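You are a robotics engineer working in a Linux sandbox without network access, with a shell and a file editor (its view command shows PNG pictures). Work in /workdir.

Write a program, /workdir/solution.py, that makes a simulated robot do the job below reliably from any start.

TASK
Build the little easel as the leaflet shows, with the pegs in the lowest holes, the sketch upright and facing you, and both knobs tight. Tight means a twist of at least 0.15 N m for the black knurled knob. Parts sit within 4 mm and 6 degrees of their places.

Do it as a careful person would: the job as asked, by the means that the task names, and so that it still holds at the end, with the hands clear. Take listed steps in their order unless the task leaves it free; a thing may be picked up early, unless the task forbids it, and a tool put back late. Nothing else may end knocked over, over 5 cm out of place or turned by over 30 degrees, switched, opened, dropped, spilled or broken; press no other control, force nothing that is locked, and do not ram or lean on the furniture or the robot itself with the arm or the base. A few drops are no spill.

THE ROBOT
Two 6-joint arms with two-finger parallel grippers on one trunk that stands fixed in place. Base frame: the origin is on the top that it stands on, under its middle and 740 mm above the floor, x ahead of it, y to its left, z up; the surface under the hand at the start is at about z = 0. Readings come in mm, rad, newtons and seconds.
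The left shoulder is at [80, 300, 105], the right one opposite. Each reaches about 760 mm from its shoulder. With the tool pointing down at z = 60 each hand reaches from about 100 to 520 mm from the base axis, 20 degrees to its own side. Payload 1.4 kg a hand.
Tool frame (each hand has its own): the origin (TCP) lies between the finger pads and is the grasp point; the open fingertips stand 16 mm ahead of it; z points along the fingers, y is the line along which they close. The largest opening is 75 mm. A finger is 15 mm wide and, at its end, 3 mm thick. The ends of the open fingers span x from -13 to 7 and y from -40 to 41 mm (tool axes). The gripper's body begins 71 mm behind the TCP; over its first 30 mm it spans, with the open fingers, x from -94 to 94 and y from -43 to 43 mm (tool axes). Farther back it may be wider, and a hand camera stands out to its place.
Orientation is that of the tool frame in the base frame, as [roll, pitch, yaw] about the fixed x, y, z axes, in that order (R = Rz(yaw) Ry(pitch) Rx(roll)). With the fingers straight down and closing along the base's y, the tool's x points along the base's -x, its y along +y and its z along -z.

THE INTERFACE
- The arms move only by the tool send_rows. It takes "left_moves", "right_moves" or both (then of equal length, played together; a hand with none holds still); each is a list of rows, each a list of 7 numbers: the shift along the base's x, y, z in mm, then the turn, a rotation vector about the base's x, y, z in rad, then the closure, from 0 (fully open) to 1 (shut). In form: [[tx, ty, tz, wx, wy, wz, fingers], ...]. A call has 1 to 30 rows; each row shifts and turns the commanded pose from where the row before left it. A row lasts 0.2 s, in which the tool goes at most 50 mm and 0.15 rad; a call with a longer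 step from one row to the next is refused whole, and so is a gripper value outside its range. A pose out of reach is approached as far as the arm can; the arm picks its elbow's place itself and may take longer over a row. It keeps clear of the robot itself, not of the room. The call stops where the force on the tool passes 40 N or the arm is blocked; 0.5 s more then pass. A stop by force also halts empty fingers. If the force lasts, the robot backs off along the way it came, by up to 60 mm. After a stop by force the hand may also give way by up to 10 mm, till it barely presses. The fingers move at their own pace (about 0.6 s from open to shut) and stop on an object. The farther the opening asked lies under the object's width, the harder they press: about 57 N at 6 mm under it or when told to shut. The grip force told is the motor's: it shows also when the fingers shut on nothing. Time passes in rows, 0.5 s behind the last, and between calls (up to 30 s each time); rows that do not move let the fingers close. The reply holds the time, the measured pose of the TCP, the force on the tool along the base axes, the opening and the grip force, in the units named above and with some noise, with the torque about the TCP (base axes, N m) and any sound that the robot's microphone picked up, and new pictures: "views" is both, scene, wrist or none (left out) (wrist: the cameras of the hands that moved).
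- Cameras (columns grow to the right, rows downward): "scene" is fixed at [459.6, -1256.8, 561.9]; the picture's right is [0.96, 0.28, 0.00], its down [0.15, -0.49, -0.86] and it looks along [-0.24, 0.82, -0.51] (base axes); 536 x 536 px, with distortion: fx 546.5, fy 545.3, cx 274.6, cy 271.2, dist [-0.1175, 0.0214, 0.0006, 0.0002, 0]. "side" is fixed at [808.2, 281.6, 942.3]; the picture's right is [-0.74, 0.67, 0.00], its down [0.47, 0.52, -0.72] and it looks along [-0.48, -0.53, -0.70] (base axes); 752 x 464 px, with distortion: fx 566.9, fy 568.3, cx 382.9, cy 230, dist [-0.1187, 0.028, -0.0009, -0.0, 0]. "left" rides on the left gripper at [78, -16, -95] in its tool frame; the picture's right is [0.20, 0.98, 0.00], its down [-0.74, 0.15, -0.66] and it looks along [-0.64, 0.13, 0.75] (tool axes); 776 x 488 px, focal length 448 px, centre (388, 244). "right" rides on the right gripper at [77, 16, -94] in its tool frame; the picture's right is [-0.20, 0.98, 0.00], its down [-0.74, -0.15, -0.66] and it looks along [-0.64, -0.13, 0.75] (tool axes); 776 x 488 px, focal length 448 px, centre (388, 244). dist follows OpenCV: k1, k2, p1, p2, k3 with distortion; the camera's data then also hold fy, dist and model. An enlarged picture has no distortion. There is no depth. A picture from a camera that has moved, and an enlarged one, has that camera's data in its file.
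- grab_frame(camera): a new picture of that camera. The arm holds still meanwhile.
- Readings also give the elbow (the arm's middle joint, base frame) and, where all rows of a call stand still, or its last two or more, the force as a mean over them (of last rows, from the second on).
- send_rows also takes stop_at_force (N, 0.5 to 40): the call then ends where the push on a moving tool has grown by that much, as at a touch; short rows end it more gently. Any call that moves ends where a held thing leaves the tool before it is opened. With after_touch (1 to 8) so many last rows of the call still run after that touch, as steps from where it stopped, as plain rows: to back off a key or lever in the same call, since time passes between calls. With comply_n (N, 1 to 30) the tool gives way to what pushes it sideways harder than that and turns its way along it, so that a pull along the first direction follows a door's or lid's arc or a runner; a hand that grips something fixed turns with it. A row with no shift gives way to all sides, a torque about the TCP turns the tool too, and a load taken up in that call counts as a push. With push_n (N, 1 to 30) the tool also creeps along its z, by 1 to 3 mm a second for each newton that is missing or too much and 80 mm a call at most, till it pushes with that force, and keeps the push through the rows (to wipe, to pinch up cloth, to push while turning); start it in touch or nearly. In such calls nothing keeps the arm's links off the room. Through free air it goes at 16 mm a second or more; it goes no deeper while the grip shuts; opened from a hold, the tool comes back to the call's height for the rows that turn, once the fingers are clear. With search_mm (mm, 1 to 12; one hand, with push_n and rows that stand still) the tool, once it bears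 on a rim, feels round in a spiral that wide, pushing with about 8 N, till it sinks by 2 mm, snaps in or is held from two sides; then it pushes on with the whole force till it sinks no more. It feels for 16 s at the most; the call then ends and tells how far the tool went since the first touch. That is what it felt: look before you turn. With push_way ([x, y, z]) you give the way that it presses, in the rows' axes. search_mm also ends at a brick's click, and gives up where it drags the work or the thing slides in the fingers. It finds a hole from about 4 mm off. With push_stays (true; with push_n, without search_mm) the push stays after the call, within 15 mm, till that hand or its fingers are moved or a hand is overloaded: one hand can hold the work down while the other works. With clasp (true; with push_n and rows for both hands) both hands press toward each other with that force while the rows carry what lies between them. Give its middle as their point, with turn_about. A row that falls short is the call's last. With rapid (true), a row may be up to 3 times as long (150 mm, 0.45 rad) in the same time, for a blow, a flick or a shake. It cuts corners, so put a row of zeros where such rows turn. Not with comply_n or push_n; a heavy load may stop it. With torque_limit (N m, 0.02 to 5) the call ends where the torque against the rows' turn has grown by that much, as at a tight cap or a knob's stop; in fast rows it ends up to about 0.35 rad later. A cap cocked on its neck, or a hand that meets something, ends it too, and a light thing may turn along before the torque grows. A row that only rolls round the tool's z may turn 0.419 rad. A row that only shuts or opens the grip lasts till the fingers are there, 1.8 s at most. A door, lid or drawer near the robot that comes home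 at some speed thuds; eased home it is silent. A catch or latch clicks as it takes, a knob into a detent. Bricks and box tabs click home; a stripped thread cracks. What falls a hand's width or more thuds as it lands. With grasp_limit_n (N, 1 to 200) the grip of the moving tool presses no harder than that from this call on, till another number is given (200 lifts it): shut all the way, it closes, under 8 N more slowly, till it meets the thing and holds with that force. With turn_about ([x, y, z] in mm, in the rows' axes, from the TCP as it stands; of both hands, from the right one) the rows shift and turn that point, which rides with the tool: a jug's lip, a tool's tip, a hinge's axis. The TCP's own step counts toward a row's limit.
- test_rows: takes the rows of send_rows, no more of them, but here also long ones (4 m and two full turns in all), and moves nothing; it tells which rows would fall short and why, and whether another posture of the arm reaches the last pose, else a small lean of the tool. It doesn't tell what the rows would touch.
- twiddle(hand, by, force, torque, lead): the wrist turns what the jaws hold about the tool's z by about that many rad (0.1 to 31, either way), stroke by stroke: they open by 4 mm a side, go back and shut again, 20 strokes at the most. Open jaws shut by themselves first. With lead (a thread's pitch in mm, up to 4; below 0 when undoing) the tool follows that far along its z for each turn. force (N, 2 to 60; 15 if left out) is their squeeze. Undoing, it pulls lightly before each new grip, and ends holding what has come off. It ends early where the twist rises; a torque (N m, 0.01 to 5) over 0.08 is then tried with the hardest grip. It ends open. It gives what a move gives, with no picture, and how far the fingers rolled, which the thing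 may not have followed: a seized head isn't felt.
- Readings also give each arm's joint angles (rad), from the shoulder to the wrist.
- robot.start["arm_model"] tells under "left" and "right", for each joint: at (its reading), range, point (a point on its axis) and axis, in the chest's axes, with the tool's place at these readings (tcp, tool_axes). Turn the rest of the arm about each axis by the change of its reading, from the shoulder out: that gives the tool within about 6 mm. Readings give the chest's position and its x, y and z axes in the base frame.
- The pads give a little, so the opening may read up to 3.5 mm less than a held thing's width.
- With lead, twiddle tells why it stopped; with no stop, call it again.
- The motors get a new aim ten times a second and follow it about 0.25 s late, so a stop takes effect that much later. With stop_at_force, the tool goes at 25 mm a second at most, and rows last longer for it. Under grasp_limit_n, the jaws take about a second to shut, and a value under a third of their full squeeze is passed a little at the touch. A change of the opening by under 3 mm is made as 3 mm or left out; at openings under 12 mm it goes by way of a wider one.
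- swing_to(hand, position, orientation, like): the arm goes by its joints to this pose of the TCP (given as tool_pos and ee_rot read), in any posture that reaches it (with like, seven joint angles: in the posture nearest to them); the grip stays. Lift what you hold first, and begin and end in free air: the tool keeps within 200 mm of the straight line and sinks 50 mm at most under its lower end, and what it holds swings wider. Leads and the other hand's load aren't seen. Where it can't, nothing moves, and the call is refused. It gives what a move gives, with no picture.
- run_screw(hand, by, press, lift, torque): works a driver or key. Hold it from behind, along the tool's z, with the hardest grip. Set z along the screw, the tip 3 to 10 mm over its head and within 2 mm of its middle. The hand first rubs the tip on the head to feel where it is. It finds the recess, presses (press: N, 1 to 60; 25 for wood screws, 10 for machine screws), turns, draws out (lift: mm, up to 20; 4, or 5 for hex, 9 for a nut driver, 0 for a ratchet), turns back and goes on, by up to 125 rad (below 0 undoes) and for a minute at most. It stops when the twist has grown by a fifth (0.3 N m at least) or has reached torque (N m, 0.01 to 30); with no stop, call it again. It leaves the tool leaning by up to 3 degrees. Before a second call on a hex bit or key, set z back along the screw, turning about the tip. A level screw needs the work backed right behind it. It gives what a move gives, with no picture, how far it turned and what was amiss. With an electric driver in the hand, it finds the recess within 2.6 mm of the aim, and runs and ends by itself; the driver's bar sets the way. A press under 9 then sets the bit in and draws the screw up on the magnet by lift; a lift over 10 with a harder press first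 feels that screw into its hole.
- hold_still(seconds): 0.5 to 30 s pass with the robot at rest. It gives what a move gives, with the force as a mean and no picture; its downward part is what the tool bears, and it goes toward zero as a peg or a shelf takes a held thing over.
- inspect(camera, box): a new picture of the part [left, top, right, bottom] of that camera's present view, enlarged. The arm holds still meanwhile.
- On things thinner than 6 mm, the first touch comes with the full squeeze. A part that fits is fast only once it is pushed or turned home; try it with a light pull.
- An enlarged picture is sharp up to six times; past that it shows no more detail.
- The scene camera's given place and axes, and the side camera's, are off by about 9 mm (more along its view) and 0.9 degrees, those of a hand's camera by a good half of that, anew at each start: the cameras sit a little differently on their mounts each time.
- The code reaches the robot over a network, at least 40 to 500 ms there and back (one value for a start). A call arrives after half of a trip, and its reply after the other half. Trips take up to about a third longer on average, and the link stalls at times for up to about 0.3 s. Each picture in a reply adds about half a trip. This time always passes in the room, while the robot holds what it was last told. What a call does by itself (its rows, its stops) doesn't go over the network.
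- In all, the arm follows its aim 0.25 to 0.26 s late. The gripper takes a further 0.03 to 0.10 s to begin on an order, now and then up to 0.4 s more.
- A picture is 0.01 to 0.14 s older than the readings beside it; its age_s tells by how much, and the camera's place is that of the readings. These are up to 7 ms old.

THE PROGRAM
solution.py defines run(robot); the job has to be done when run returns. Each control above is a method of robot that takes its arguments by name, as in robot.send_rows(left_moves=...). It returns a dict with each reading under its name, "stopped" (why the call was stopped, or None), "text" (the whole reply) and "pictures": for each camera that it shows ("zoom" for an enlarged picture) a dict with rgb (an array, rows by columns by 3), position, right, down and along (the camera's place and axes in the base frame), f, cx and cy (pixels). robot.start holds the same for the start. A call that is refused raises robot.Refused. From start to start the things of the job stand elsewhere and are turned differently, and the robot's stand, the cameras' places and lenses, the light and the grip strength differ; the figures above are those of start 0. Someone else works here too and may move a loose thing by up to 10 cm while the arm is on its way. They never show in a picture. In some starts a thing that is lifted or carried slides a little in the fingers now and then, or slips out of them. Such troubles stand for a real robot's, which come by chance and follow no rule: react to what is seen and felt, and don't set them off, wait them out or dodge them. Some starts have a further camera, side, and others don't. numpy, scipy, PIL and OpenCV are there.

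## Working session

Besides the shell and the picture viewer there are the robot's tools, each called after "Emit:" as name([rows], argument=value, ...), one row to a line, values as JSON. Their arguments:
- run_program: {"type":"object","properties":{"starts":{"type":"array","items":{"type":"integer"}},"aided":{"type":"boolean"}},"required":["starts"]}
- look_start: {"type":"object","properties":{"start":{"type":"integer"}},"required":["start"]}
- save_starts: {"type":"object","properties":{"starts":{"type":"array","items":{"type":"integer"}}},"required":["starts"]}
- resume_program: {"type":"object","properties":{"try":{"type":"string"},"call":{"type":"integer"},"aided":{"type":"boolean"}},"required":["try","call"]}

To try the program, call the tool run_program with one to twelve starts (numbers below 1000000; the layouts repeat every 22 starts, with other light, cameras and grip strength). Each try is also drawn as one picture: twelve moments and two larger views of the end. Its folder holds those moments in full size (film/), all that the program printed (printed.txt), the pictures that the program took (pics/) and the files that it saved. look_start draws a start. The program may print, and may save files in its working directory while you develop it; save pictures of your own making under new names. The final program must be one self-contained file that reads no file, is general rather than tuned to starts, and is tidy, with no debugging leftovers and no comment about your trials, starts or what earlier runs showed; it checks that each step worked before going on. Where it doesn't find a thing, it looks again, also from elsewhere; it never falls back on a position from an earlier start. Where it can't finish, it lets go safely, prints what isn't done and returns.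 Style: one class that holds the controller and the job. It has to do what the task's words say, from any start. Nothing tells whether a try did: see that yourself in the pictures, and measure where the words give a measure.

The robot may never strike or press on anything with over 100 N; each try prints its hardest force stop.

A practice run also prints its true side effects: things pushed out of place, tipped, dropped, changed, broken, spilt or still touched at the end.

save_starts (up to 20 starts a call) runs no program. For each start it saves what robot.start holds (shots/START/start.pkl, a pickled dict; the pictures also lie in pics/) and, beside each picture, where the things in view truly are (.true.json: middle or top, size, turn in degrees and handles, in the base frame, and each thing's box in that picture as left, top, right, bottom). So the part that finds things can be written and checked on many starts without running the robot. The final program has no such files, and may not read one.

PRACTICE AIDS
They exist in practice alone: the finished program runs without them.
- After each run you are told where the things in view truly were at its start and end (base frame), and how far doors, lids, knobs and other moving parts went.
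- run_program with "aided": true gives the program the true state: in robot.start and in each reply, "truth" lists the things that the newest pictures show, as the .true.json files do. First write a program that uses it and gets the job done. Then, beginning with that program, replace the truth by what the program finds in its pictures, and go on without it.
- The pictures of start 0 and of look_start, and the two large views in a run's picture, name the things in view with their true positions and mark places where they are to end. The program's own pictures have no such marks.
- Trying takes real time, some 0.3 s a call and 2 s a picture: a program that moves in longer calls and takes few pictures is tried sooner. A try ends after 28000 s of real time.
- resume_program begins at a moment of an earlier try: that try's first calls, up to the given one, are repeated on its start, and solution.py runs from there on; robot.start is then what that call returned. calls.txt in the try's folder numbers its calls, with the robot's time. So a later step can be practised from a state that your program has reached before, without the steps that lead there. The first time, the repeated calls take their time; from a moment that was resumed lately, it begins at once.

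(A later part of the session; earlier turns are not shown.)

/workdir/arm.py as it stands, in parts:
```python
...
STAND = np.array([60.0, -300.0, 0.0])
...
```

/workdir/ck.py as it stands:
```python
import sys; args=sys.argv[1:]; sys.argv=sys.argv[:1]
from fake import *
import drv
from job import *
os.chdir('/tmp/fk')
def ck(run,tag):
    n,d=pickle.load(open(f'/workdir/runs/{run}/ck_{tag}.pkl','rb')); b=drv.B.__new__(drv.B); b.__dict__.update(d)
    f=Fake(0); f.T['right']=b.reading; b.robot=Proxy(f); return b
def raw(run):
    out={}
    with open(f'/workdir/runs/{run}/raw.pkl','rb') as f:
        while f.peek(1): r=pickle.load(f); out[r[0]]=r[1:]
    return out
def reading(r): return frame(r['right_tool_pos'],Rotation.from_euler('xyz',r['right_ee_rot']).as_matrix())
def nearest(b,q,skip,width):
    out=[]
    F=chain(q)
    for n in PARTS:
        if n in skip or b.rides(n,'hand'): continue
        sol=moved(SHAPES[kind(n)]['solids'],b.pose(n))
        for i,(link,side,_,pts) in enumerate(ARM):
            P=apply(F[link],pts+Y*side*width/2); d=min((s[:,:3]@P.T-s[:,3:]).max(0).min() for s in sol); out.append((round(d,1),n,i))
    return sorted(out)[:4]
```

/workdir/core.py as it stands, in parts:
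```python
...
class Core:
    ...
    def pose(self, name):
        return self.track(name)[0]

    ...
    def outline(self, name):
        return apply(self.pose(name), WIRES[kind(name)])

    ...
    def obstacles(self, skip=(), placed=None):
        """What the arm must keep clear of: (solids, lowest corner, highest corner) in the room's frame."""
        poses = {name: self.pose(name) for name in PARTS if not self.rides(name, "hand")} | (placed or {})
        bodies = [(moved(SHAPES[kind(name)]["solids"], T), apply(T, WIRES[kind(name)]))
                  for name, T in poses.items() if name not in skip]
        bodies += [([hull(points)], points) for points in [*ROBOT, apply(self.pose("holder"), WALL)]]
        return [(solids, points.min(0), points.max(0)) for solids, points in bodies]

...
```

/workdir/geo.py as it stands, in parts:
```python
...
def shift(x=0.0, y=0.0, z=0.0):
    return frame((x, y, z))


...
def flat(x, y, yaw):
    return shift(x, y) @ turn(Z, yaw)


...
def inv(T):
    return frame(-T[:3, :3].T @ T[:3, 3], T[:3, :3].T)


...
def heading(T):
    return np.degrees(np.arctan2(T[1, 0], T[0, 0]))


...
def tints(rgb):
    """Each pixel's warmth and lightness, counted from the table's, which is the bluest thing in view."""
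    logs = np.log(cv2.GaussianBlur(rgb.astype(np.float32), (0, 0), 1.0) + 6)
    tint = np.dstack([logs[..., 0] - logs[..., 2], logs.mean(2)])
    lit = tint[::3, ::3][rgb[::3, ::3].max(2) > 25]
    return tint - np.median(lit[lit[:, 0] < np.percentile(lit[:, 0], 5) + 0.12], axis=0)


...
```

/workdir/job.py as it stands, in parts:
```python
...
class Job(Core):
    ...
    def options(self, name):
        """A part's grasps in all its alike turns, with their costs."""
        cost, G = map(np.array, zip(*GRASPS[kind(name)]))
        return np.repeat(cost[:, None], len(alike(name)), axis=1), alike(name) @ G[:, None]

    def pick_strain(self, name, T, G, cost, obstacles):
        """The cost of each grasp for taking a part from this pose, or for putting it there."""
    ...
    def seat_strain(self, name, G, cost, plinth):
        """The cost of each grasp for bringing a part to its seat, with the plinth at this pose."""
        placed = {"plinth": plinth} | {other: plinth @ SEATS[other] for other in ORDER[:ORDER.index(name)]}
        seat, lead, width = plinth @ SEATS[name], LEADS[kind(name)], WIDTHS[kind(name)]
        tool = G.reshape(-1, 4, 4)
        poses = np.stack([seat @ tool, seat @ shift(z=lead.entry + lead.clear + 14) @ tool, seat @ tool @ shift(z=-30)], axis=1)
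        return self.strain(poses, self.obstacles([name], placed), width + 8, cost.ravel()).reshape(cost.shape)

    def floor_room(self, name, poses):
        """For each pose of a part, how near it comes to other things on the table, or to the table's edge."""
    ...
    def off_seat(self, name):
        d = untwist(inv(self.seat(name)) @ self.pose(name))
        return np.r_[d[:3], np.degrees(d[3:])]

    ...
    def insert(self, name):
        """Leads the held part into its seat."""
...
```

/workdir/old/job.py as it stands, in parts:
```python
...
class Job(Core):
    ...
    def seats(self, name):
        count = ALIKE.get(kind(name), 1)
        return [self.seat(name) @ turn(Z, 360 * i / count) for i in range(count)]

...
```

View /workdir/m.png

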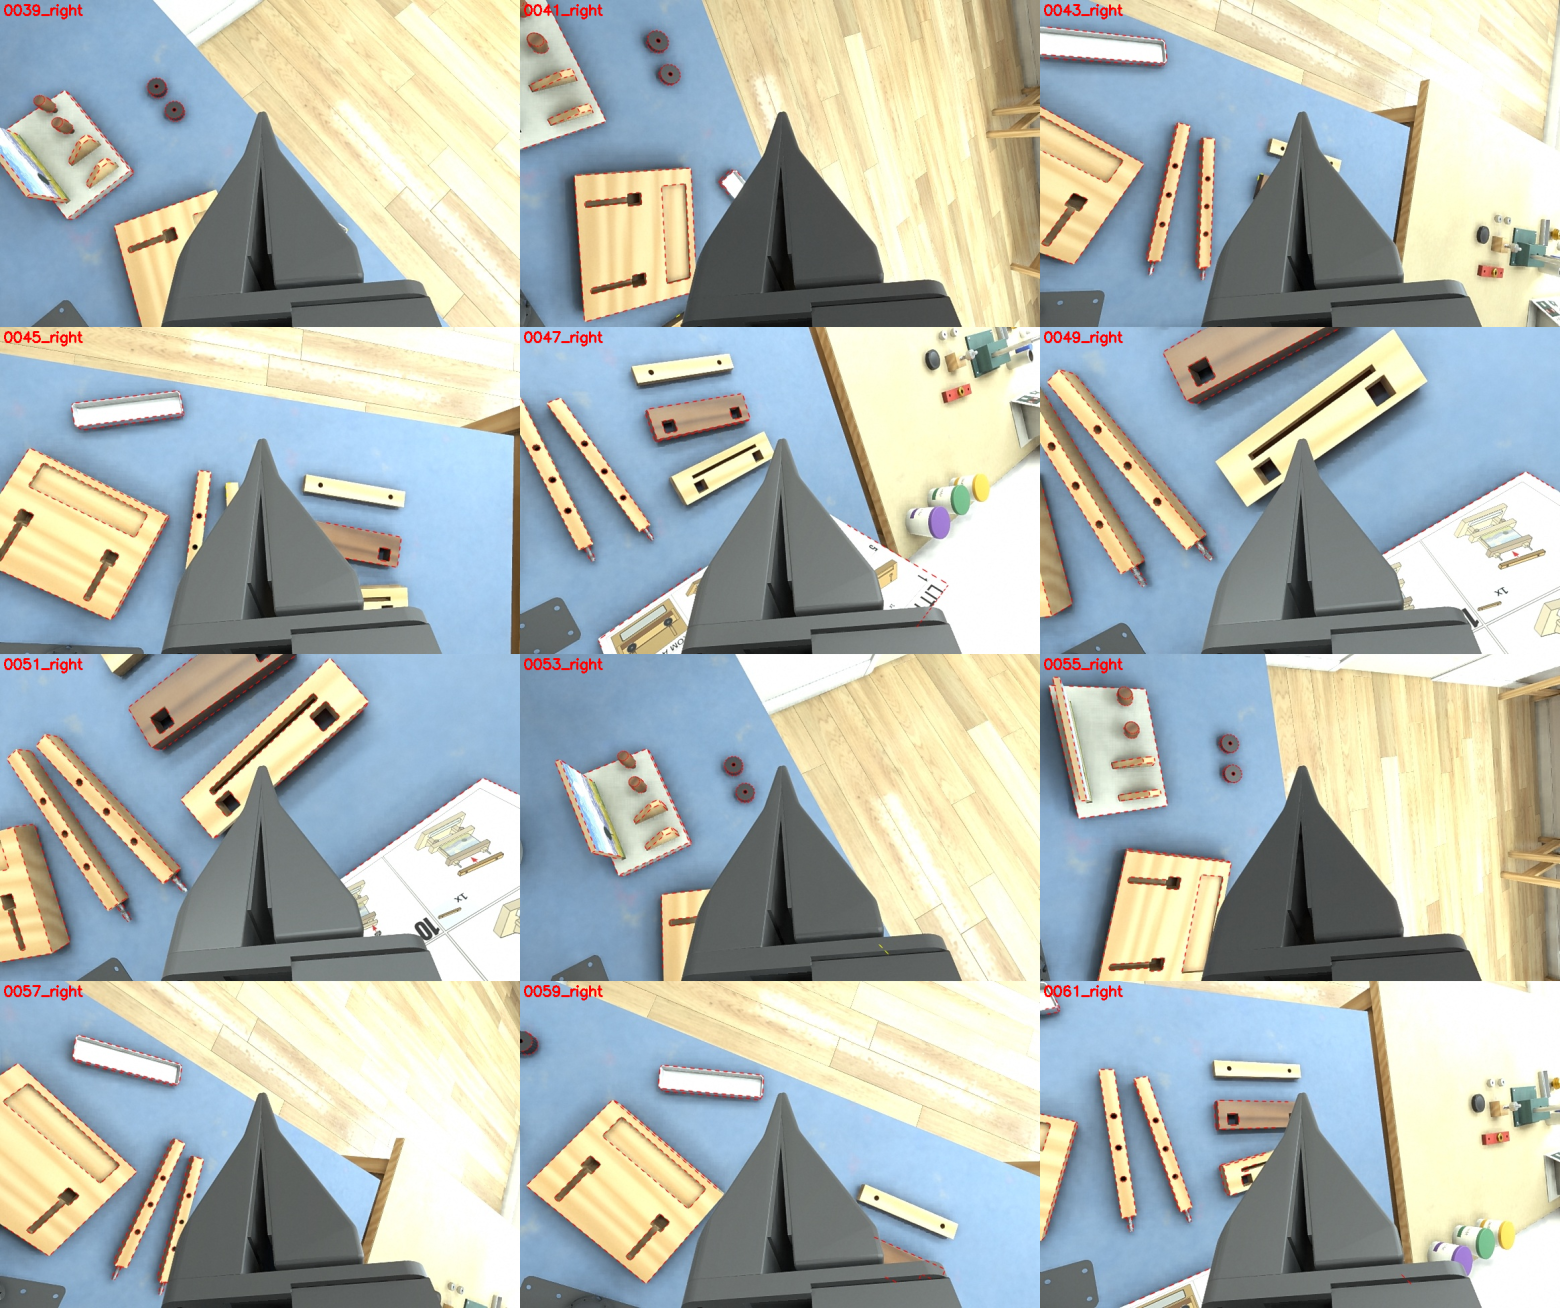

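```bash
cd /workdir && export OMP_NUM_THREADS=1 && cat > /tmp/t.py <<'EOF'
import sys; sys.path.insert(0,'/workdir')
from ck import *
for n,(u,v) in ((45,(530,245)),(47,(240,62)),(61,(325,132))):
    im=cv2.imread(f'/workdir/runs/029_start77/obs/{n:04d}_right.png')[:,:,::-1]; t=tints(im); print(im[v,u],t[v,u])
b=ck('029_start81','peg2'); name='ledge'
T,(cost,G)=b.pose(name),b.options(name); obstacles=b.obstacles([name])
picks=b.pick_strain(name,T,G,cost,obstacles); seats=b.seat_strain(name,G,0*cost,b.pose('plinth'))
print('picks',np.isfinite(picks).sum(),'seats',[(G[i,0][:3,3].round(),G[i,0][:3,2].round(2),seats[i,0].round(1)) for i in np.flatnonzero(np.isfinite(seats))])
print('leaflet',b.pose('leaflet')[:3,3],heading(b.pose('leaflet')))
second=[i for i in np.argsort(seats+cost,axis=None)[:24] if np.isfinite(seats.flat[i])]; g=G.reshape(-1,4,4)[second]; c=(seats+cost).flat[second]
first=[i for i in np.argsort(picks,axis=None)[:24] if np.isfinite(picks.flat[i])]; g1=G.reshape(-1,4,4)[first]; c1=picks.flat[first]
print([(x[:3,3].round(),x[:3,2].round(2)) for x in g1])
lying=shift(-T[0,3],-T[1,3],-b.outline(name)[:,2].min())@T
keys=np.array([(reach,pan,yaw) for reach in range(220,501,30) for pan in range(-78,71,8) for yaw in range(0,360,15)])
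spots=np.array([flat(*STAND[:2],pan)@flat(reach,0,yaw)@lying for reach,pan,yaw in keys])
room=b.floor_room(name,spots); ok=(room>18)&((inv(b.pose('holder'))@spots)[:,0,3]>0); print(len(spots),ok.sum())
def kin(g,c): return b.pick_strain(name,spots[ok][:,None]@g,np.eye(4)[None,None].repeat(ok.sum(),0).repeat(len(g),1),np.tile(c,(ok.sum(),1)),None).min(1)
k2=kin(g,c); k1=kin(g1,c1); print('kin ok',np.isfinite(k2).sum(),np.isfinite(k1+k2).sum())
res=[]
for key,S,a in zip(keys[ok][np.isfinite(k2)],spots[ok][np.isfinite(k2)],k1[np.isfinite(k2)]):
    u=b.pick_strain(name,S,g,c,obstacles).min()
    if np.isfinite(u): res.append((key.tolist(),round(u,1),round(a,1),round(b.pick_strain(name,S,g1,c1,obstacles).min(),1)))
print(len(res),res[:30])
EOF
timeout 280 python3 -u /tmp/t.py
```

```text
[254 254 202] [0.57 0.19]
[255 255 209] [0.54 0.28]
[253 254 205] [0.55 0.23]
picks 77 seats [(array([ 10., -88.,  18.]), array([ 0.  ,  0.69, -0.72]), np.float64(1.3)), (array([ 10., -88.,  17.]), array([ 0.  ,  0.73, -0.68]), np.float64(0.5)), (array([ 10., -89.,  17.]), array([ 0.  ,  0.77, -0.64]), np.float64(0.5)), (array([ 10., -88.,  21.]), array([ 0.  ,  0.69, -0.72]), np.float64(1.3)), (array([ 10., -88.,  20.]), array([ 0.  ,  0.73, -0.68]), np.float64(0.5)), (array([ 10., -89.,  20.]), array([ 0.  ,  0.77, -0.64]), np.float64(0.5)), (array([ 10., -92.,  18.]), array([ 0.  ,  0.69, -0.72]), np.float64(0.6)), (array([ 10., -92.,  17.]), array([ 0.  ,  0.73, -0.68]), np.float64(0.5)), (array([ 10., -93.,  17.]), array([ 0.  ,  0.77, -0.64]), np.float64(0.5)), (array([ 10., -92.,  21.]), array([ 0.  ,  0.69, -0.72]), np.float64(0.6)), (array([ 10., -92.,  20.]), array([ 0.  ,  0.73, -0.68]), np.float64(0.5)), (array([ 10., -93.,  20.]), array([ 0.  ,  0.77, -0.64]), np.float64(0.5)),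 (array([ 10., -96.,  18.]), array([ 0.  ,  0.69, -0.72]), np.float64(0.5)), (array([ 10., -96.,  17.]), array([ 0.  ,  0.73, -0.68]), np.float64(0.5)), (array([ 10., -97.,  17.]), array([ 0.  ,  0.77, -0.64]), np.float64(0.4)), (array([ 10., -96.,  21.]), array([ 0.  ,  0.69, -0.72]), np.float64(0.5)), (array([ 10., -96.,  20.]), array([ 0.  ,  0.73, -0.68]), np.float64(0.5)), (array([ 10., -97.,  20.]), array([ 0.  ,  0.77, -0.64]), np.float64(0.4))]
leaflet [  67.99 -629.73   -0.16] -0.3041124792219882
[(array([10.,  1., 21.]), array([ 0.,  0., -1.])), (array([10.,  2., 21.]), array([ 0.  , -0.09, -1.  ])), (array([10.,  4., 22.]), array([ 0.  , -0.17, -0.98])), (array([10., -0., 22.]), array([ 0.  ,  0.09, -1.  ])), (array([10.,  5., 22.]), array([ 0.  , -0.26, -0.97])), (array([10., 11., 21.]), array([ 0.,  0., -1.])), (array([10., -9., 21.]), array([ 0.,  0., -1.])), (array([10.,  6., 22.]), array([ 0.  , -0.34, -0.94])), (array([10., 12., 21.]), array([ 0.  , -0.09, -1.  ])), (array([10., -8., 21.]), array([ 0.  , -0.09, -1.  ])), (array([10., 89., 20.]), array([ 0.  , -0.77, -0.64])), (array([10., 88., 20.]), array([ 0.  , -0.73, -0.68])), (array([10., 88., 21.]), array([ 0.  , -0.69, -0.72])), (array([10.,  8., 21.]), array([ 0.  , -0.42, -0.91])), (array([10., 10., 22.]), array([ 0.  ,  0.09, -1.  ])), (array([10., 14., 22.]), array([ 0.  , -0.17, -0.98])), (array([10., -6., 22.]), array([ 0.  , -0.17, -0.98])), (array([10.,  9., 21.]), array([ 0.  , -0.5 , -0.87])), (array([10., 15., 22.]), array([ 0.  , -0.26, -0.97])), (array([10., -5., 22.]), array([ 0.  , -0.26, -0.97])), (array([10., 93., 20.]), array([ 0.  , -0.77, -0.64])), (array([10., 92., 20.]), array([ 0.  , -0.73, -0.68])), (array([10., 92., 21.]), array([ 0.  , -0.69, -0.72])), (array([10., 21., 21.]),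 array([ 0.,  0., -1.]))]
4560 198
kin ok 88 7
34 [([250, -38, 225], np.float64(2.7), np.float64(inf), np.float64(inf)), ([280, -46, 225], np.float64(2.2), np.float64(inf), np.float64(inf)), ([280, -46, 240], np.float64(2.1), np.float64(inf), np.float64(inf)), ([310, -54, 225], np.float64(2.1), np.float64(inf), np.float64(inf)), ([310, -54, 240], np.float64(2.1), np.float64(inf), np.float64(inf)), ([310, -22, 255], np.float64(2.4), np.float64(inf), np.float64(inf)), ([340, -54, 225], np.float64(2.1), np.float64(inf), np.float64(inf)), ([340, -54, 240], np.float64(2.1), np.float64(inf), np.float64(inf)), ([340, -22, 240], np.float64(6.1), np.float64(inf), np.float64(inf)), ([340, -22, 270], np.float64(4.0), np.float64(inf), np.float64(inf)), ([340, -22, 285], np.float64(3.6), np.float64(inf), np.float64(inf)), ([340, -14, 270], np.float64(4.0), np.float64(inf), np.float64(inf)), ([340, -14, 285], np.float64(2.2), np.float64(inf), np.float64(inf)), ([370, -22, 270], np.float64(2.1), np.float64(inf), np.float64(inf)), ([370, -22, 285], np.float64(2.1), np.float64(inf), np.float64(inf)), ([370, -14, 255], np.float64(2.1), np.float64(inf), np.float64(inf)), ([370, -14, 270], np.float64(2.1), np.float64(inf), np.float64(inf)), ([370, -14, 285], np.float64(2.1), np.float64(inf), np.float64(inf)), ([370, -14, 300], np.float64(2.1), np.float64(inf), np.float64(inf)), ([400, -62, 240], np.float64(2.1), np.float64(inf), np.float64(inf)), ([400, -62, 255], np.float64(2.1), np.float64(inf), np.float64(inf)), ([400, -22, 270], np.float64(2.1), np.float64(inf), np.float64(inf)), ([400, -22, 285], np.float64(2.1), np.float64(inf), np.float64(inf)), ([400, -22, 300], np.float64(2.3), np.float64(inf), np.float64(inf)), ([400, -14, 255], np.float64(6.1), np.float64(inf), np.float64(inf)),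 ([400, -14, 270], np.float64(2.1), np.float64(inf), np.float64(inf)), ([400, -14, 285], np.float64(2.1), np.float64(inf), np.float64(inf)), ([430, -62, 240], np.float64(2.1), np.float64(inf), np.float64(inf)), ([430, -62, 255], np.float64(2.1), np.float64(inf), np.float64(inf)), ([430, -22, 255], np.float64(2.4), np.float64(inf), np.float64(inf))]
```

```bash
cd /workdir && a=$(grep -n "STEP trough" runs/029_start81/log.txt | head -1 | cut -d: -f1); tail -n +$a runs/029_start81/log.txt | grep -v "TEXT\|grab_frame\|inspect\|holder\|knob\|peg\|brace\|sketch" | sed -E 's/ +/ /g; s/\[ /[/g' | cut -c1-150 | sed -n '14,75p'
```

```text
#67 t176 r 5r [2.3 0.3 -24.4] [0.5 -0.4 0.1] c0.36 -> [474.1 -172.1 23.6] F [0.5 1.7 1.2] T [-0.06 0.08 -0.02] w 47.5 g 0.0 
#68 t177 r 2r [-0.4 -0.4 1.2] [0.2 -0.1 0.2] c0.36 -> [473.3 -172.6 22.8] F [5.6 2.2 1.2] T [-0.03 0.07 -0.02] w 47.5 g 0.1 
#69 t178 r 2r [0.3 -0. 1.9] [0.2 -0.1 0.3] c0.36 -> [475.3 -172.5 24.5] F [-4.5 -0.7 -1.3] T [-0.05 -0.03 -0.07] w 47.5 g 0.1 
#70 t180 r 1r [0. 0. 0.] [0. 0. 0.] c1.00 {'grasp_limit_n': 25} -> [474.8 -173.3 23.8] F [5.6 1.6 0.9] T [-0.13 0.07 0.01] w 33.3 g 26.6 
#71 t182 r 6r [-0. -0. 40.1] [-0. -0. -0.] c1.00 -> [477.2 -172.8 61.7] F [4.1 1.7 -3.2] T [-0.03 -0.05 -0.09] w 33.2 g 26.2 
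ways [1.33 1.35 1.33 1.34]
#72 t184 r 9r [-146.4 -56.1 12.2] [-0.5 -6.1 4. ] c1.00 -> [327.1 -227.7 76.5] F [4.2 0.9 1.1] T [0.09 0.04 -0.06] w 33.2 g 26.1 
 see right plinth: share 1.00 n 92 odds 1.1 d [-1.1 -1. -1.2] [-0.1 0.2 0. ]
 see right trough: share 1.00 n 56 odds 1.3 d [0.2 2.1 -0.3] [0.1 0.1 0.1]
 see scene plinth: share 0.96 n 176 odds 2.0 d [-1.7 1.8 -1. ] [0. 0. -0.]
 see scene trough: share 0.99 n 74 odds 1.7 d [-0.3 0.8 0.8] [-0. -0.8 -0. ]
 see side plinth: share 1.00 n 231 odds 2.0 d [-0.9 -0.7 -1.5] [-0.1 0.1 -0. ]
 see side trough: share 0.79 n 81 odds 1.4 d [-0.1 -0.5 0.3] [0.1 0.2 0. ]
#76 t187 r 3r [3.1 -2.1 -18.1] [-0.7 -0.4 0.4] c1.00 -> [330.3 -229.5 60.3] F [0.1 1.3 2. ] T [0.07 0.07 -0.03] w 33.2 g 26.1 
#77 t188 r 2r [0.1 -1.2 -1.2] [-0.3 0. -0.1] c1.00 -> [331. -230.9 58.2] F [3.1 1.2 1.8] T [0.08 0.1 -0.06] w 33.2 g 26.0 
 see right plinth: share 1.00 n 82 odds 0.6 d [-0.7 0. -0.2] [0. 0. 0.]
 see right trough: share 1.00 n 54 odds 1.2 d [0.1 -0.3 0. ] [-0.4 -0. 0.1]
 see scene plinth: share 1.00 n 158 odds 1.9 d [-1.2 1.1 -0.6] [0. -0.1 -0. ]
 see scene trough: share 0.99 n 72 odds 1.2 d [-0.3 0.4 0.3] [0.2 -0.2 -0. ]
 see side plinth: share 1.00 n 232 odds 1.9 d [-0.8 -0.6 -1.3] [-0. 0. -0.]
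 see side trough: share 0.85 n 84 odds 1.6 d [-0.3 -0.3 0.2] [0. 0. 0.1]
hover trough [0.87 -1.49 0.22]
#81 t190 r 2r [-0.6 1. -0.1] [0.1 0.5 -0.3] c1.00 -> [332.5 -230.5 58.3] F [-5.1 -0.5 -1.9] T [0.04 -0.05 0.03] w 33.2 g 26.6 
#82 t191 r 2r [-1.8 -0.2 -0.1] [0.1 0.5 -0.3] c1.00 -> [332.1 -230.8 57.9] F [-2.3 1.1 0.4] T [0.05 -0.08 0.05] w 33.2 g 26.6 
 see right plinth: share 1.00 n 81 odds 0.8 d [-0.4 0.1 0.1] [0.1 0. -0. ]
 see right trough: share 1.00 n 55 odds 0.7 d [0.1 -0.1 -0.2] [-0.2 0. 0. ]
hover trough [2.17 -1.94 -0.27]
#84 t192 r 2r [-1.6 1.1 0.3] [0.2 0.3 -0.2] c1.00 -> [330.3 -230.3 57.9] F [3.5 -0.2 0.7] T [0.01 -0.04 0.04] w 33.2 g 25.7 
 see right plinth: share 1.00 n 83 odds 0.7 d [-0.2 0.4 0. ] [0.1 -0. 0.1]
 see right trough: share 1.00 n 55 odds 0.4 d [0. -0. -0.1] [-0.1 0. 0. ]
hover trough [0.59 -1.86 -0.52]
#86 t194 r 2r [-0.5 1.2 0.4] [0.3 0.1 -0.2] c1.00 -> [328.9 -229.5 57.4] F [0.8 -0.7 -2.1] T [-0.05 -0.06 0.07] w 33.2 g 26.5 
#87 t198 r 17r [1. -0.2 -11.6] [0.5 6.2 -0.2] c1.00 -> [327.6 -229. 50.3] F [-2.2 -0.5 11.5] T [-0.3 0.1 0.01] w 33.2 g 26.7 
 see right plinth: share 1.00 n 102 odds 1.0 d [-0.8 -0.4 -1. ] [0.1 0.1 -0.1]
 see right trough: share 1.00 n 55 odds 0.4 d [0. -0.2 0.2] [-0.3 0. -0. ]
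led in trough [-2.65 -1.25 4.34 -0.26 0.57 -0.39]
#89 t199 r 1r [-2.5 -0.5 4.7] [0.4 0.5 -0.5] c1.00 -> [327.4 -229.2 51.3] F [2.9 2.3 2.5] T [-0.24 0.01 0.02] w 33.2 g 25.9 
#90 t200 r 3r [2.4 1.3 5.7] [0.3 -0.6 0.4] c1.00 -> [328.6 -228.3 55.4] F [-0.9 0.8 -2.9] T [0.03 -0.05 -0.02] w 33.2 g 26.2 
#91 t202 r 3r [2.5 -2. 3.4] [-1.9 5.4 0.6] c1.00 -> [332.6 -229.6 60.1] F [-4.8 -1. -1.1] T [0.04 -0.03 -0.02] w 33.2 g 26.2 
#92 t203 r 2r [-0.9 -0.5 -0.6] [-0.3 0.2 0.2] c1.00 -> [332.1 -229.8 60.2] F [0.7 0. 0. ] T [0.02 -0.03 -0.03] w 33.2 g 26.3 
#93 t204 r 2r [-0.5 -0.4 -0.6] [-0.3 0.1 0.2] c1.00 -> [331.4 -230.6 59.7] F [-1.5 0.6 -0.6] T [0.05 -0.01 -0.04] w 33.2 g 26.2 
 see right plinth: share 1.00 n 86 odds 1.0 d [-2. 0.7 0.3] [0.1 0.3 0.1]
 see right trough: share 1.00 n 55 odds 0.5 d [-0. 0.1 -0. ] [-0.3 0. -0. ]
 see scene plinth: share 0.99 n 160 odds 1.4 d [-0.7 1.3 -0.6] [-0. -0.1 -0. ]
 see scene trough: share 0.96 n 75 odds 1.2 d [-0.4 0.6 0.5] [0.1 -0.1 0.1]
 see side plinth: share 1.00 n 230 odds 1.9 d [0.2 -0.5 -0.9] [-0. 0.1 -0. ]
 see side trough: share 0.94 n 48 odds 0.8 d [-0.1 -0.2 0.1] [0. -0.1 0. ]
hover trough [1.52 -2.27 0.88]
#97 t206 r 2r [-1.1 1.5 -0.6] [0.1 0.4 -0. ] c1.00 -> [330.1 -228.6 59.1] F [2.3 -0.1 1.3] T [0.03 -0.02 0.01] w 33.2 g 26.4 
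#98 t207 r 2r [-0.2 -0.9 -0.3] [0.1 0.3 -0.2] c1.00 -> [330.3 -230.1 58.6] F [-0.3 0.1 1.7] T [0.05 -0.02 0.01] w 33.2 g 26.1 
 see right plinth: share 1.00 n 103 odds 0.8 d [0.1 -0.6 0.1] [0. -0.1 -0.2]
 see right trough: share 1.00 n 55 odds 0.6 d [0.1 0. 0. ] [-0. 0. -0.1]
hover trough [0.28 -1.06 -0.4 ]
#100 t208 r 2r [-0.2 0.7 0.3] [0.1 0.1 -0.1] c1.00 -> [329.9 -229.6 58.8] F [-1.5 -0.6 0.1] T [0.02 -0.05 0.03] w 33.2 g 25.9 
#101 t212 r 17r [-1.1 -0.4 -13.5] [1.6 -5.6 -0.2] c1.00 -> [325.5 -229.7 50.4] F [2.6 -0.7 18. ] T [-0.37 -0.1 -0.02] w 33.2 g 26.4 
 see right plinth: share 1.00 n 103 odds 1.5 d [-0. 0.4 -1.5] [-0. -0. 0.2]
 see right trough: share 1.00 n 55 odds 0.7 d [0. -0.2 -0.1] [-0.7 0. -0. ]
led in trough [-4.95 -2.76 4.68 -0.61 1.41 -0.37]
#103 t214 r 1r [-3.3 -1. 5. ] [0.3 1. -0.2] c1.00 -> [325.4 -230.6 51.7] F [-1.1 0.3 2.9] T [-0.2 -0.13 -0.05] w 33.2 g 26.3 
#104 t215 r 3r [4.2 2.9 5.4] [0.8 -1.4 0.3] c1.00 -> [329.1 -229.2 55.2] F [-4.4 -0.9 -1.6] T [-0.04 -0.04 -0.03] w 33.2 g 26.8 
#105 t216 r 3r [0.9 2.4 2.7] [2.3 -6.7 0.4] c1.00 -> [327.4 -226.9 57.7] F [5.4 0.8 0.2] T [-0.06 0.03 -0.08] w 33.2 g 25.9 
#106 t217 r 2r [2.2 0.1 0.7] [0.3 -0.8 0.3] c1.00 -> [329.2 -227.4 58.1] F [1.8 1.3 -1.3] T [-0.07 0.06 -0.06] w 33.2 g 26.3 
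```

```bash
cd /workdir && a=$(grep -n "CK face2" runs/029_start66/log.txt | head -1 | cut -d: -f1); tail -n +$((a-14)) runs/029_start66/log.txt | grep -v "TEXT\|grab_frame\|inspect\|holder\|leaflet\| n 0 " | sed -E 's/ +/ /g; s/\[ /[/g' | cut -c1-150 | head -64; grep "^OFF" runs/029_start66/log.txt| sed -E 's/ +/ /g; s/\[ /[/g'; cat > /tmp/t.py <<'EOF'
import sys; sys.path.insert(0,'/workdir')
from ck import *
for run in ('029_start66','029_start68'):
  for tag in ('peg2','rail','knob1','tight2','tight1','face2'):
    b=ck(run,tag); P=b.pose('plinth')
    print(tag,'zero',np.degrees(b.local['zero']).round(1),'P',P[2,3].round(1),P[2,:2].round(3),'tr',b.off_seat('trough')[:3].round(1),'u1',b.off_seat('upright 1').round(1),'p1',b.off_seat('peg 1')[:3].round(1),'p2',b.off_seat('peg 2')[:3].round(1))
EOF
python3 /tmp/t.py
```

```text
 easel scene 0.86 669 4.1
 easel side 0.93 270 1.2
shoved [4.5 32.6 -0. -0. -0. -13. ] [-8.57 -0.44 -1.55]
#949 t1751 r 9r [-4.8 -51.8 -0.8] [-0.2 0.6 -12.7] c1.00 -> [456.6 -431.4 26.4] F [-3.3 1.1 2.3] T [0.08 -0.06 0.05] w 0.0 g 38.7 
 easel right 0.93 139 1.2
 easel scene 0.87 703 3.2
 easel side 0.96 207 2.8
shoved [7.7 35.7 -0.1 -0. 0. -13.5] [-8.95 -0.43 -2.76]
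#953 t1754 r 4r [6.3 33.9 14.5] [0.1 -0.2 0.5] c1.00 -> [453.4 -402. 46.7] F [-8.2 -3.6 0.6] T [0.11 -0.02 0.02] w 0.0 g 39.0 
== 
== CK face2 call 953 t 1754 real 3575 send 2421 grab 414 insp 374
#954 t1761 r 28r [-236.7 -49.2 203.7] [12. 12.2 43.9] c1.00 -> [218.6 -452.3 251.1] F [0.6 -0.3 2.9] T [-0.09 -0.11 -0.05] w 0.0 g 39.3 
 orient ['plinth', 'ledge', 'clamp', 'upright 1', 'upright 2', 'rail', 'trough', 'knob 1', 'knob 2', 'sketch', 'brace 1', 'brace 2', 'peg 1', 'peg 2']
 see right plinth: share 1.00 n 67 odds 0.2 d [-0. 0. -0.1] [-0. 0. 0.]
 see right ledge: share 0.91 n 67 odds 1.0 d [0.1 -1. -0.6] [0.5 0.2 0.1]
 see right clamp: share 0.98 n 42 odds 1.2 d [-1.2 0. -0.5] [-0.1 0.8 0.4]
 see right upright 2: share 0.91 n 11 odds 0.8 d [0. -0.4 0. ] [0.2 -0. -0.3]
 see right rail: share 0.98 n 43 odds 0.9 d [-0. 0.7 -0.4] [-0.1 0.2 0.1]
 see right trough: share 0.95 n 39 odds 1.4 d [0.3 0.1 -1.9] [-0.7 0.2 -1.1]
 see right knob 2: share 0.97 n 35 odds 0.7 d [0.2 -0.9 0. ] [0.1 0.1 0. ]
 see right sketch: share 1.00 n 17 odds 0.4 d [0.5 -0.7 -0. ] [0.2 0.4 0.6]
 see right peg 1: share 0.90 n 20 odds 0.6 d [0.8 -0.2 3.8] [1. 1. 0.]
 see right peg 2: share 0.70 n 20 odds 0.9 d [0.2 -1.1 5.7] [1.3 0.4 0. ]
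#956 t1769 r 25r [80.1 71.7 -28.1] [46.2 -57.3 -92.6] c1.00 -> [293.7 -380.9 221.1] F [-0.9 0.9 0. ] T [-0.01 0.12 0.02] w 0.0 g 39.2 
 orient ['plinth', 'ledge', 'clamp', 'upright 1', 'upright 2', 'rail', 'trough', 'knob 1', 'knob 2', 'sketch', 'brace 1', 'brace 2', 'peg 1', 'peg 2']
 see right plinth: share 1.00 n 56 odds 0.4 d [0.1 0.8 0. ] [0.1 0. -0. ]
 see right ledge: share 0.97 n 65 odds 1.2 d [-0.3 0.6 -0.5] [-0.3 0.1 -0.2]
 see right clamp: share 1.00 n 44 odds 1.9 d [-0.1 1. 0.3] [-0.2 0.1 -0.3]
 see right upright 1: share 0.88 n 24 odds 0.2 d [0.1 0.1 -0.2] [-0. 0. 0.1]
 see right rail: share 0.98 n 41 odds 1.5 d [0.2 0.7 0.2] [-0.2 0. 0. ]
 see right trough: share 0.84 n 38 odds 0.5 d [0.2 -0. 0. ] [-0.1 0.3 -0. ]
 see right knob 1: share 1.00 n 33 odds 0.2 d [-0.1 0.1 -0. ] [-0.1 0.1 0. ]
 see right sketch: share 0.95 n 21 odds 0.7 d [-0.8 -0.3 -0. ] [-0.1 -0.2 0.4]
 see right peg 1: share 0.71 n 21 odds 0.4 d [-0.6 0.1 0.6] [-0.9 -0.3 -0. ]
 see right peg 2: share 0.70 n 20 odds 0.3 d [0.5 -0. -0.4] [0.3 0.7 -0. ]
#958 t1779 r 30r [-38.1 -83.5 -92.7] [-42.8 69. 124.5] c1.00 -> [256.6 -461.5 128.1] F [1.5 -0.4 2.8] T [0.12 0.01 -0.02] w 0.0 g 39.5 
#959 t1780 r 1r [0. 0. 0.] [0. 0. 0.] c1.00 -> [257.1 -461.9 128.2] F [1.5 -1.6 2.3] T [0.09 0.03 -0.01] w 0.0 g 39.3 
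 see right plinth: share 1.00 n 56 odds 1.4 d [0.4 -1. -0.7] [0.2 -0.1 0.7]
 see right upright 2: share 0.93 n 27 odds 0.8 d [-0. -0.6 0. ] [0.1 0. 0.4]
 see right ledge: share 0.96 n 54 odds 0.7 d [0.2 0.2 0.2] [0.1 0. 0.1]
 see right sketch: share 0.96 n 51 odds 0.9 d [0.5 -0.2 0.1] [0.2 0.4 -0.2]
 see right trough: share 1.00 n 33 odds 1.0 d [-0.4 0.1 -0.7] [-0.6 -0.7 0.7]
 see scene plinth: share 0.99 n 112 odds 2.9 d [0.3 -0. -0.3] [-0.2 0.1 0.5]
 see scene upright 1: share 0.98 n 53 odds 0.4 d [-0. -0.1 0.2] [0. -0. 0.3]
 see scene upright 2: share 0.97 n 65 odds 1.3 d [-0.1 -0.4 0.5] [0. -0. 0.4]
 see scene ledge: share 1.00 n 121 odds 0.7 d [0. 0. 0.3] [0. 0.2 -0. ]
 see scene sketch: share 1.00 n 11 odds 0.6 d [-0.2 -0.2 -0. ] [-0. 0. 0.1]
 see scene trough: share 0.79 n 57 odds 1.0 d [-0.3 0. -0.7] [-0.9 0.6 0.4]
 see side plinth: share 0.99 n 153 odds 1.4 d [-0.1 0. 0.3] [0. 0. 0.2]
 see side upright 1: share 0.92 n 37 odds 1.5 d [0.8 -0.1 -0.1] [0.1 0.3 0.3]
 see side ledge: share 0.98 n 100 odds 1.3 d [0.3 -0. -0.1] [0. -0.1 0.1]
 see side sketch: share 1.00 n 17 odds 0.6 d [0.1 0. 0. ] [0. -0.2 0.1]
 wider trough 1 4.8
 see side trough: share 0.95 n 57 odds 2.0 d [-0.9 -1.2 -4.5] [-0.1 0.6 0.1]
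MEND trough [-1.59 3.95 -4.61 -0.14 0.84 0.17]
SAY setback: no grasp on the trough suits ['secure', 'secure', 'mend', 'mount_part', 'fetch', 'plan']
RECOVER
#963 t1783 r 1r [0. 0. 0.] [0. 0. 0.] c1.00 -> [257. -461.8 128. ] F [2.1 -1.1 2. ] T [0.13 0.04 -0.03] w 0.0 g 38.9 
#964 t1784 r 1r [0. 0. 0.] [0. 0. 0.] c0.89 {'grasp_limit_n': 200} -> [256.7 -461.9 128. ] F [0.2 -0.2 0.5] T [0.03 0.06 -0.03] w 8.1 g 0.1 
#965 t1787 r 6r [-13.7 -21. 117.8] [-7.4 5.5 3.8] c0.89 -> [246.8 -484.4 245.8] F [1.8 -0.9 0.1] T [0.04 -0.07 0.02] w 8.1 g 0.0 
 see right upright 2: share 0.86 n 7 odds 0.4 d [-0.9 0.8 0.4] [0.2 0.1 0.6]
 see right ledge: share 0.93 n 41 odds 0.7 d [-0.2 0.3 -1.2] [-0.1 -0.2 -0.3]
 see right sketch: share 1.00 n 9 odds 0.1 d [0.1 -0.1 0. ] [0.1 0.1 -0.1]
 see right plinth: share 1.00 n 76 odds 1.2 d [0.1 1. 0.5] [0.1 0. -0.3]
OFF trough [-1.25 1.29 -3.51 1.01 0.57 0.52]
OFF upright 1 [-0.06 -0.1 1.34 -0.2 -0.1 0.44]
OFF upright 2 [0.03 -0.49 1.02 -0.08 -0.07 -0.44]
OFF brace 1 [-0.12 0.01 -0.43 0.23 1.17 0.46]
OFF brace 2 [-0.88 -0.1 0.09 -0.09 0.67 0.3 ]
OFF peg 1 [0.07 -0.31 0.53 -0.8 1.14 -0. ]
OFF peg 2 [-0.22 0.05 0.32 0. 1.53 -0. ]
OFF ledge [0.11 0.43 0.26 0.07 -0.76 0.08]
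OFF sketch [-1.32 0.43 -0.46 0.39 1.69 0.26]
OFF clamp [0.64 -0.44 0.6 0.1 -2.81 0.03]
OFF rail [-0.93 1.19 1.25 0.1 0.85 0.12]
OFF knob 2 [0.01 -0.16 -0.6 -0.64 0.57 -0.02]
OFF knob 1 [-0.23 -0.05 -0.76 0.05 0.88 0.08]
peg2 zero [-1.  -0.5  0.6  0.3 -3.4  1. ] P 0.1 [-0.  0.] tr [-0.4  5.   2.6] u1 [-0.1 -0.1  0.9  0.  -0.1 -0. ] p1 [ 0.  -0.4  0.6] p2 [-0.2  0.   0.3]
rail zero [-1.  -0.5  0.4  0.4 -3.5  1. ] P -0.0 [-0. -0.] tr [-0.4  4.9  3. ] u1 [-0.1 -0.2  1.1 -0.1  0.7  0.2] p1 [ 0.2 -0.5  2. ] p2 [-0.2  0.   0.4]
knob1 zero [-1.  -0.5  0.4  0.5 -3.5  1. ] P -0.1 [-0. -0.] tr [-0.4  4.9  3. ] u1 [-0.3 -0.6  0.9 -0.1  0.5  0.6] p1 [ 0.2 -0.5  2. ] p2 [-0.6  0.   0.8]
tight2 zero [-1.  -0.5  0.4  0.5 -3.5  1. ] P -0.1 [-0. -0.] tr [-0.4  4.9  3. ] u1 [-0.2 -0.6  0.9 -1.   0.5  0.6] p1 [ 0.2 -0.5  2. ] p2 [-0.6  0.   0.8]
tight1 zero [-1.  -0.5  0.4  0.5 -3.6  1. ] P -0.1 [-0. -0.] tr [-0.4  4.9  3. ] u1 [ 0.1 -0.4  1.1 -0.4  0.4 -0.2] p1 [ 0.2 -0.5  2. ] p2 [-0.6  0.   0.8]
face2 zero [-1.  -0.5  0.3  0.5 -3.6  1. ] P -0.2 [0. 0.] tr [-0.4  4.9  3. ] u1 [-0.2  0.3  1.1 -0.3  0.4 -0.3] p1 [ 0.2 -0.5  1.9] p2 [-0.6  0.1  0.7]
peg2 zero [-0.1 -0.8  0.5  1.  -0.  -0.4] P 0.1 [-0. -0.] tr [ 1.3 -1.  -0.5] u1 [-0.1 -0.2  0.5  0.1 -0.1  0. ] p1 [-0.2 -0.4  0.5] p2 [-0.2 -0.3  0.3]
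rail zero [-0.2 -0.8  0.6  1.  -0.1 -0.5] P -0.0 [-0. -0.] tr [ 1.3 -1.   0.9] u1 [ 0.1  0.2  0.6 -0.   0.2  0. ] p1 [-0.1 -0.3  0.4] p2 [-0.1 -0.3  0.2]
knob1 zero [-0.2 -0.8  0.5  1.  -0.1 -0.5] P -0.0 [-0.01 -0.  ] tr [ 1.2 -1.   0.9] u1 [ 0.2  0.1 -0.4 -0.2  0.4 -0.3] p1 [-0.8 -0.   0.4] p2 [-0.3 -0.4  0.7]
tight2 zero [-0.2 -0.8  0.5  1.  -0.1 -0.5] P -0.0 [-0.01 -0.  ] tr [ 1.2 -1.   0.9] u1 [ 0.1  0.1 -0.4 -0.6  0.4 -0.2] p1 [-0.8 -0.   0.4] p2 [-0.3 -0.4  0.7]
tight1 zero [-0.2 -0.8  0.5  1.1 -0.2 -0.5] P -0.0 [-0. -0.] tr [ 1.3 -1.   0.9] u1 [ 0.2  0.1  0.6 -0.2  0.   0.5] p1 [-0.8 -0.   0.4] p2 [-0.3 -0.4  0.7]
face2 zero [-0.2 -0.8  0.5  1.  -0.2 -0.5] P -0.6 [ 0. -0.] tr [ 1.3 -1.   0.9] u1 [ 0.1  0.2  0.6 -0.2  0.1 -0.2] p1 [-0.8 -0.   0.4] p2 [-0.3 -0.4  0.7]
```

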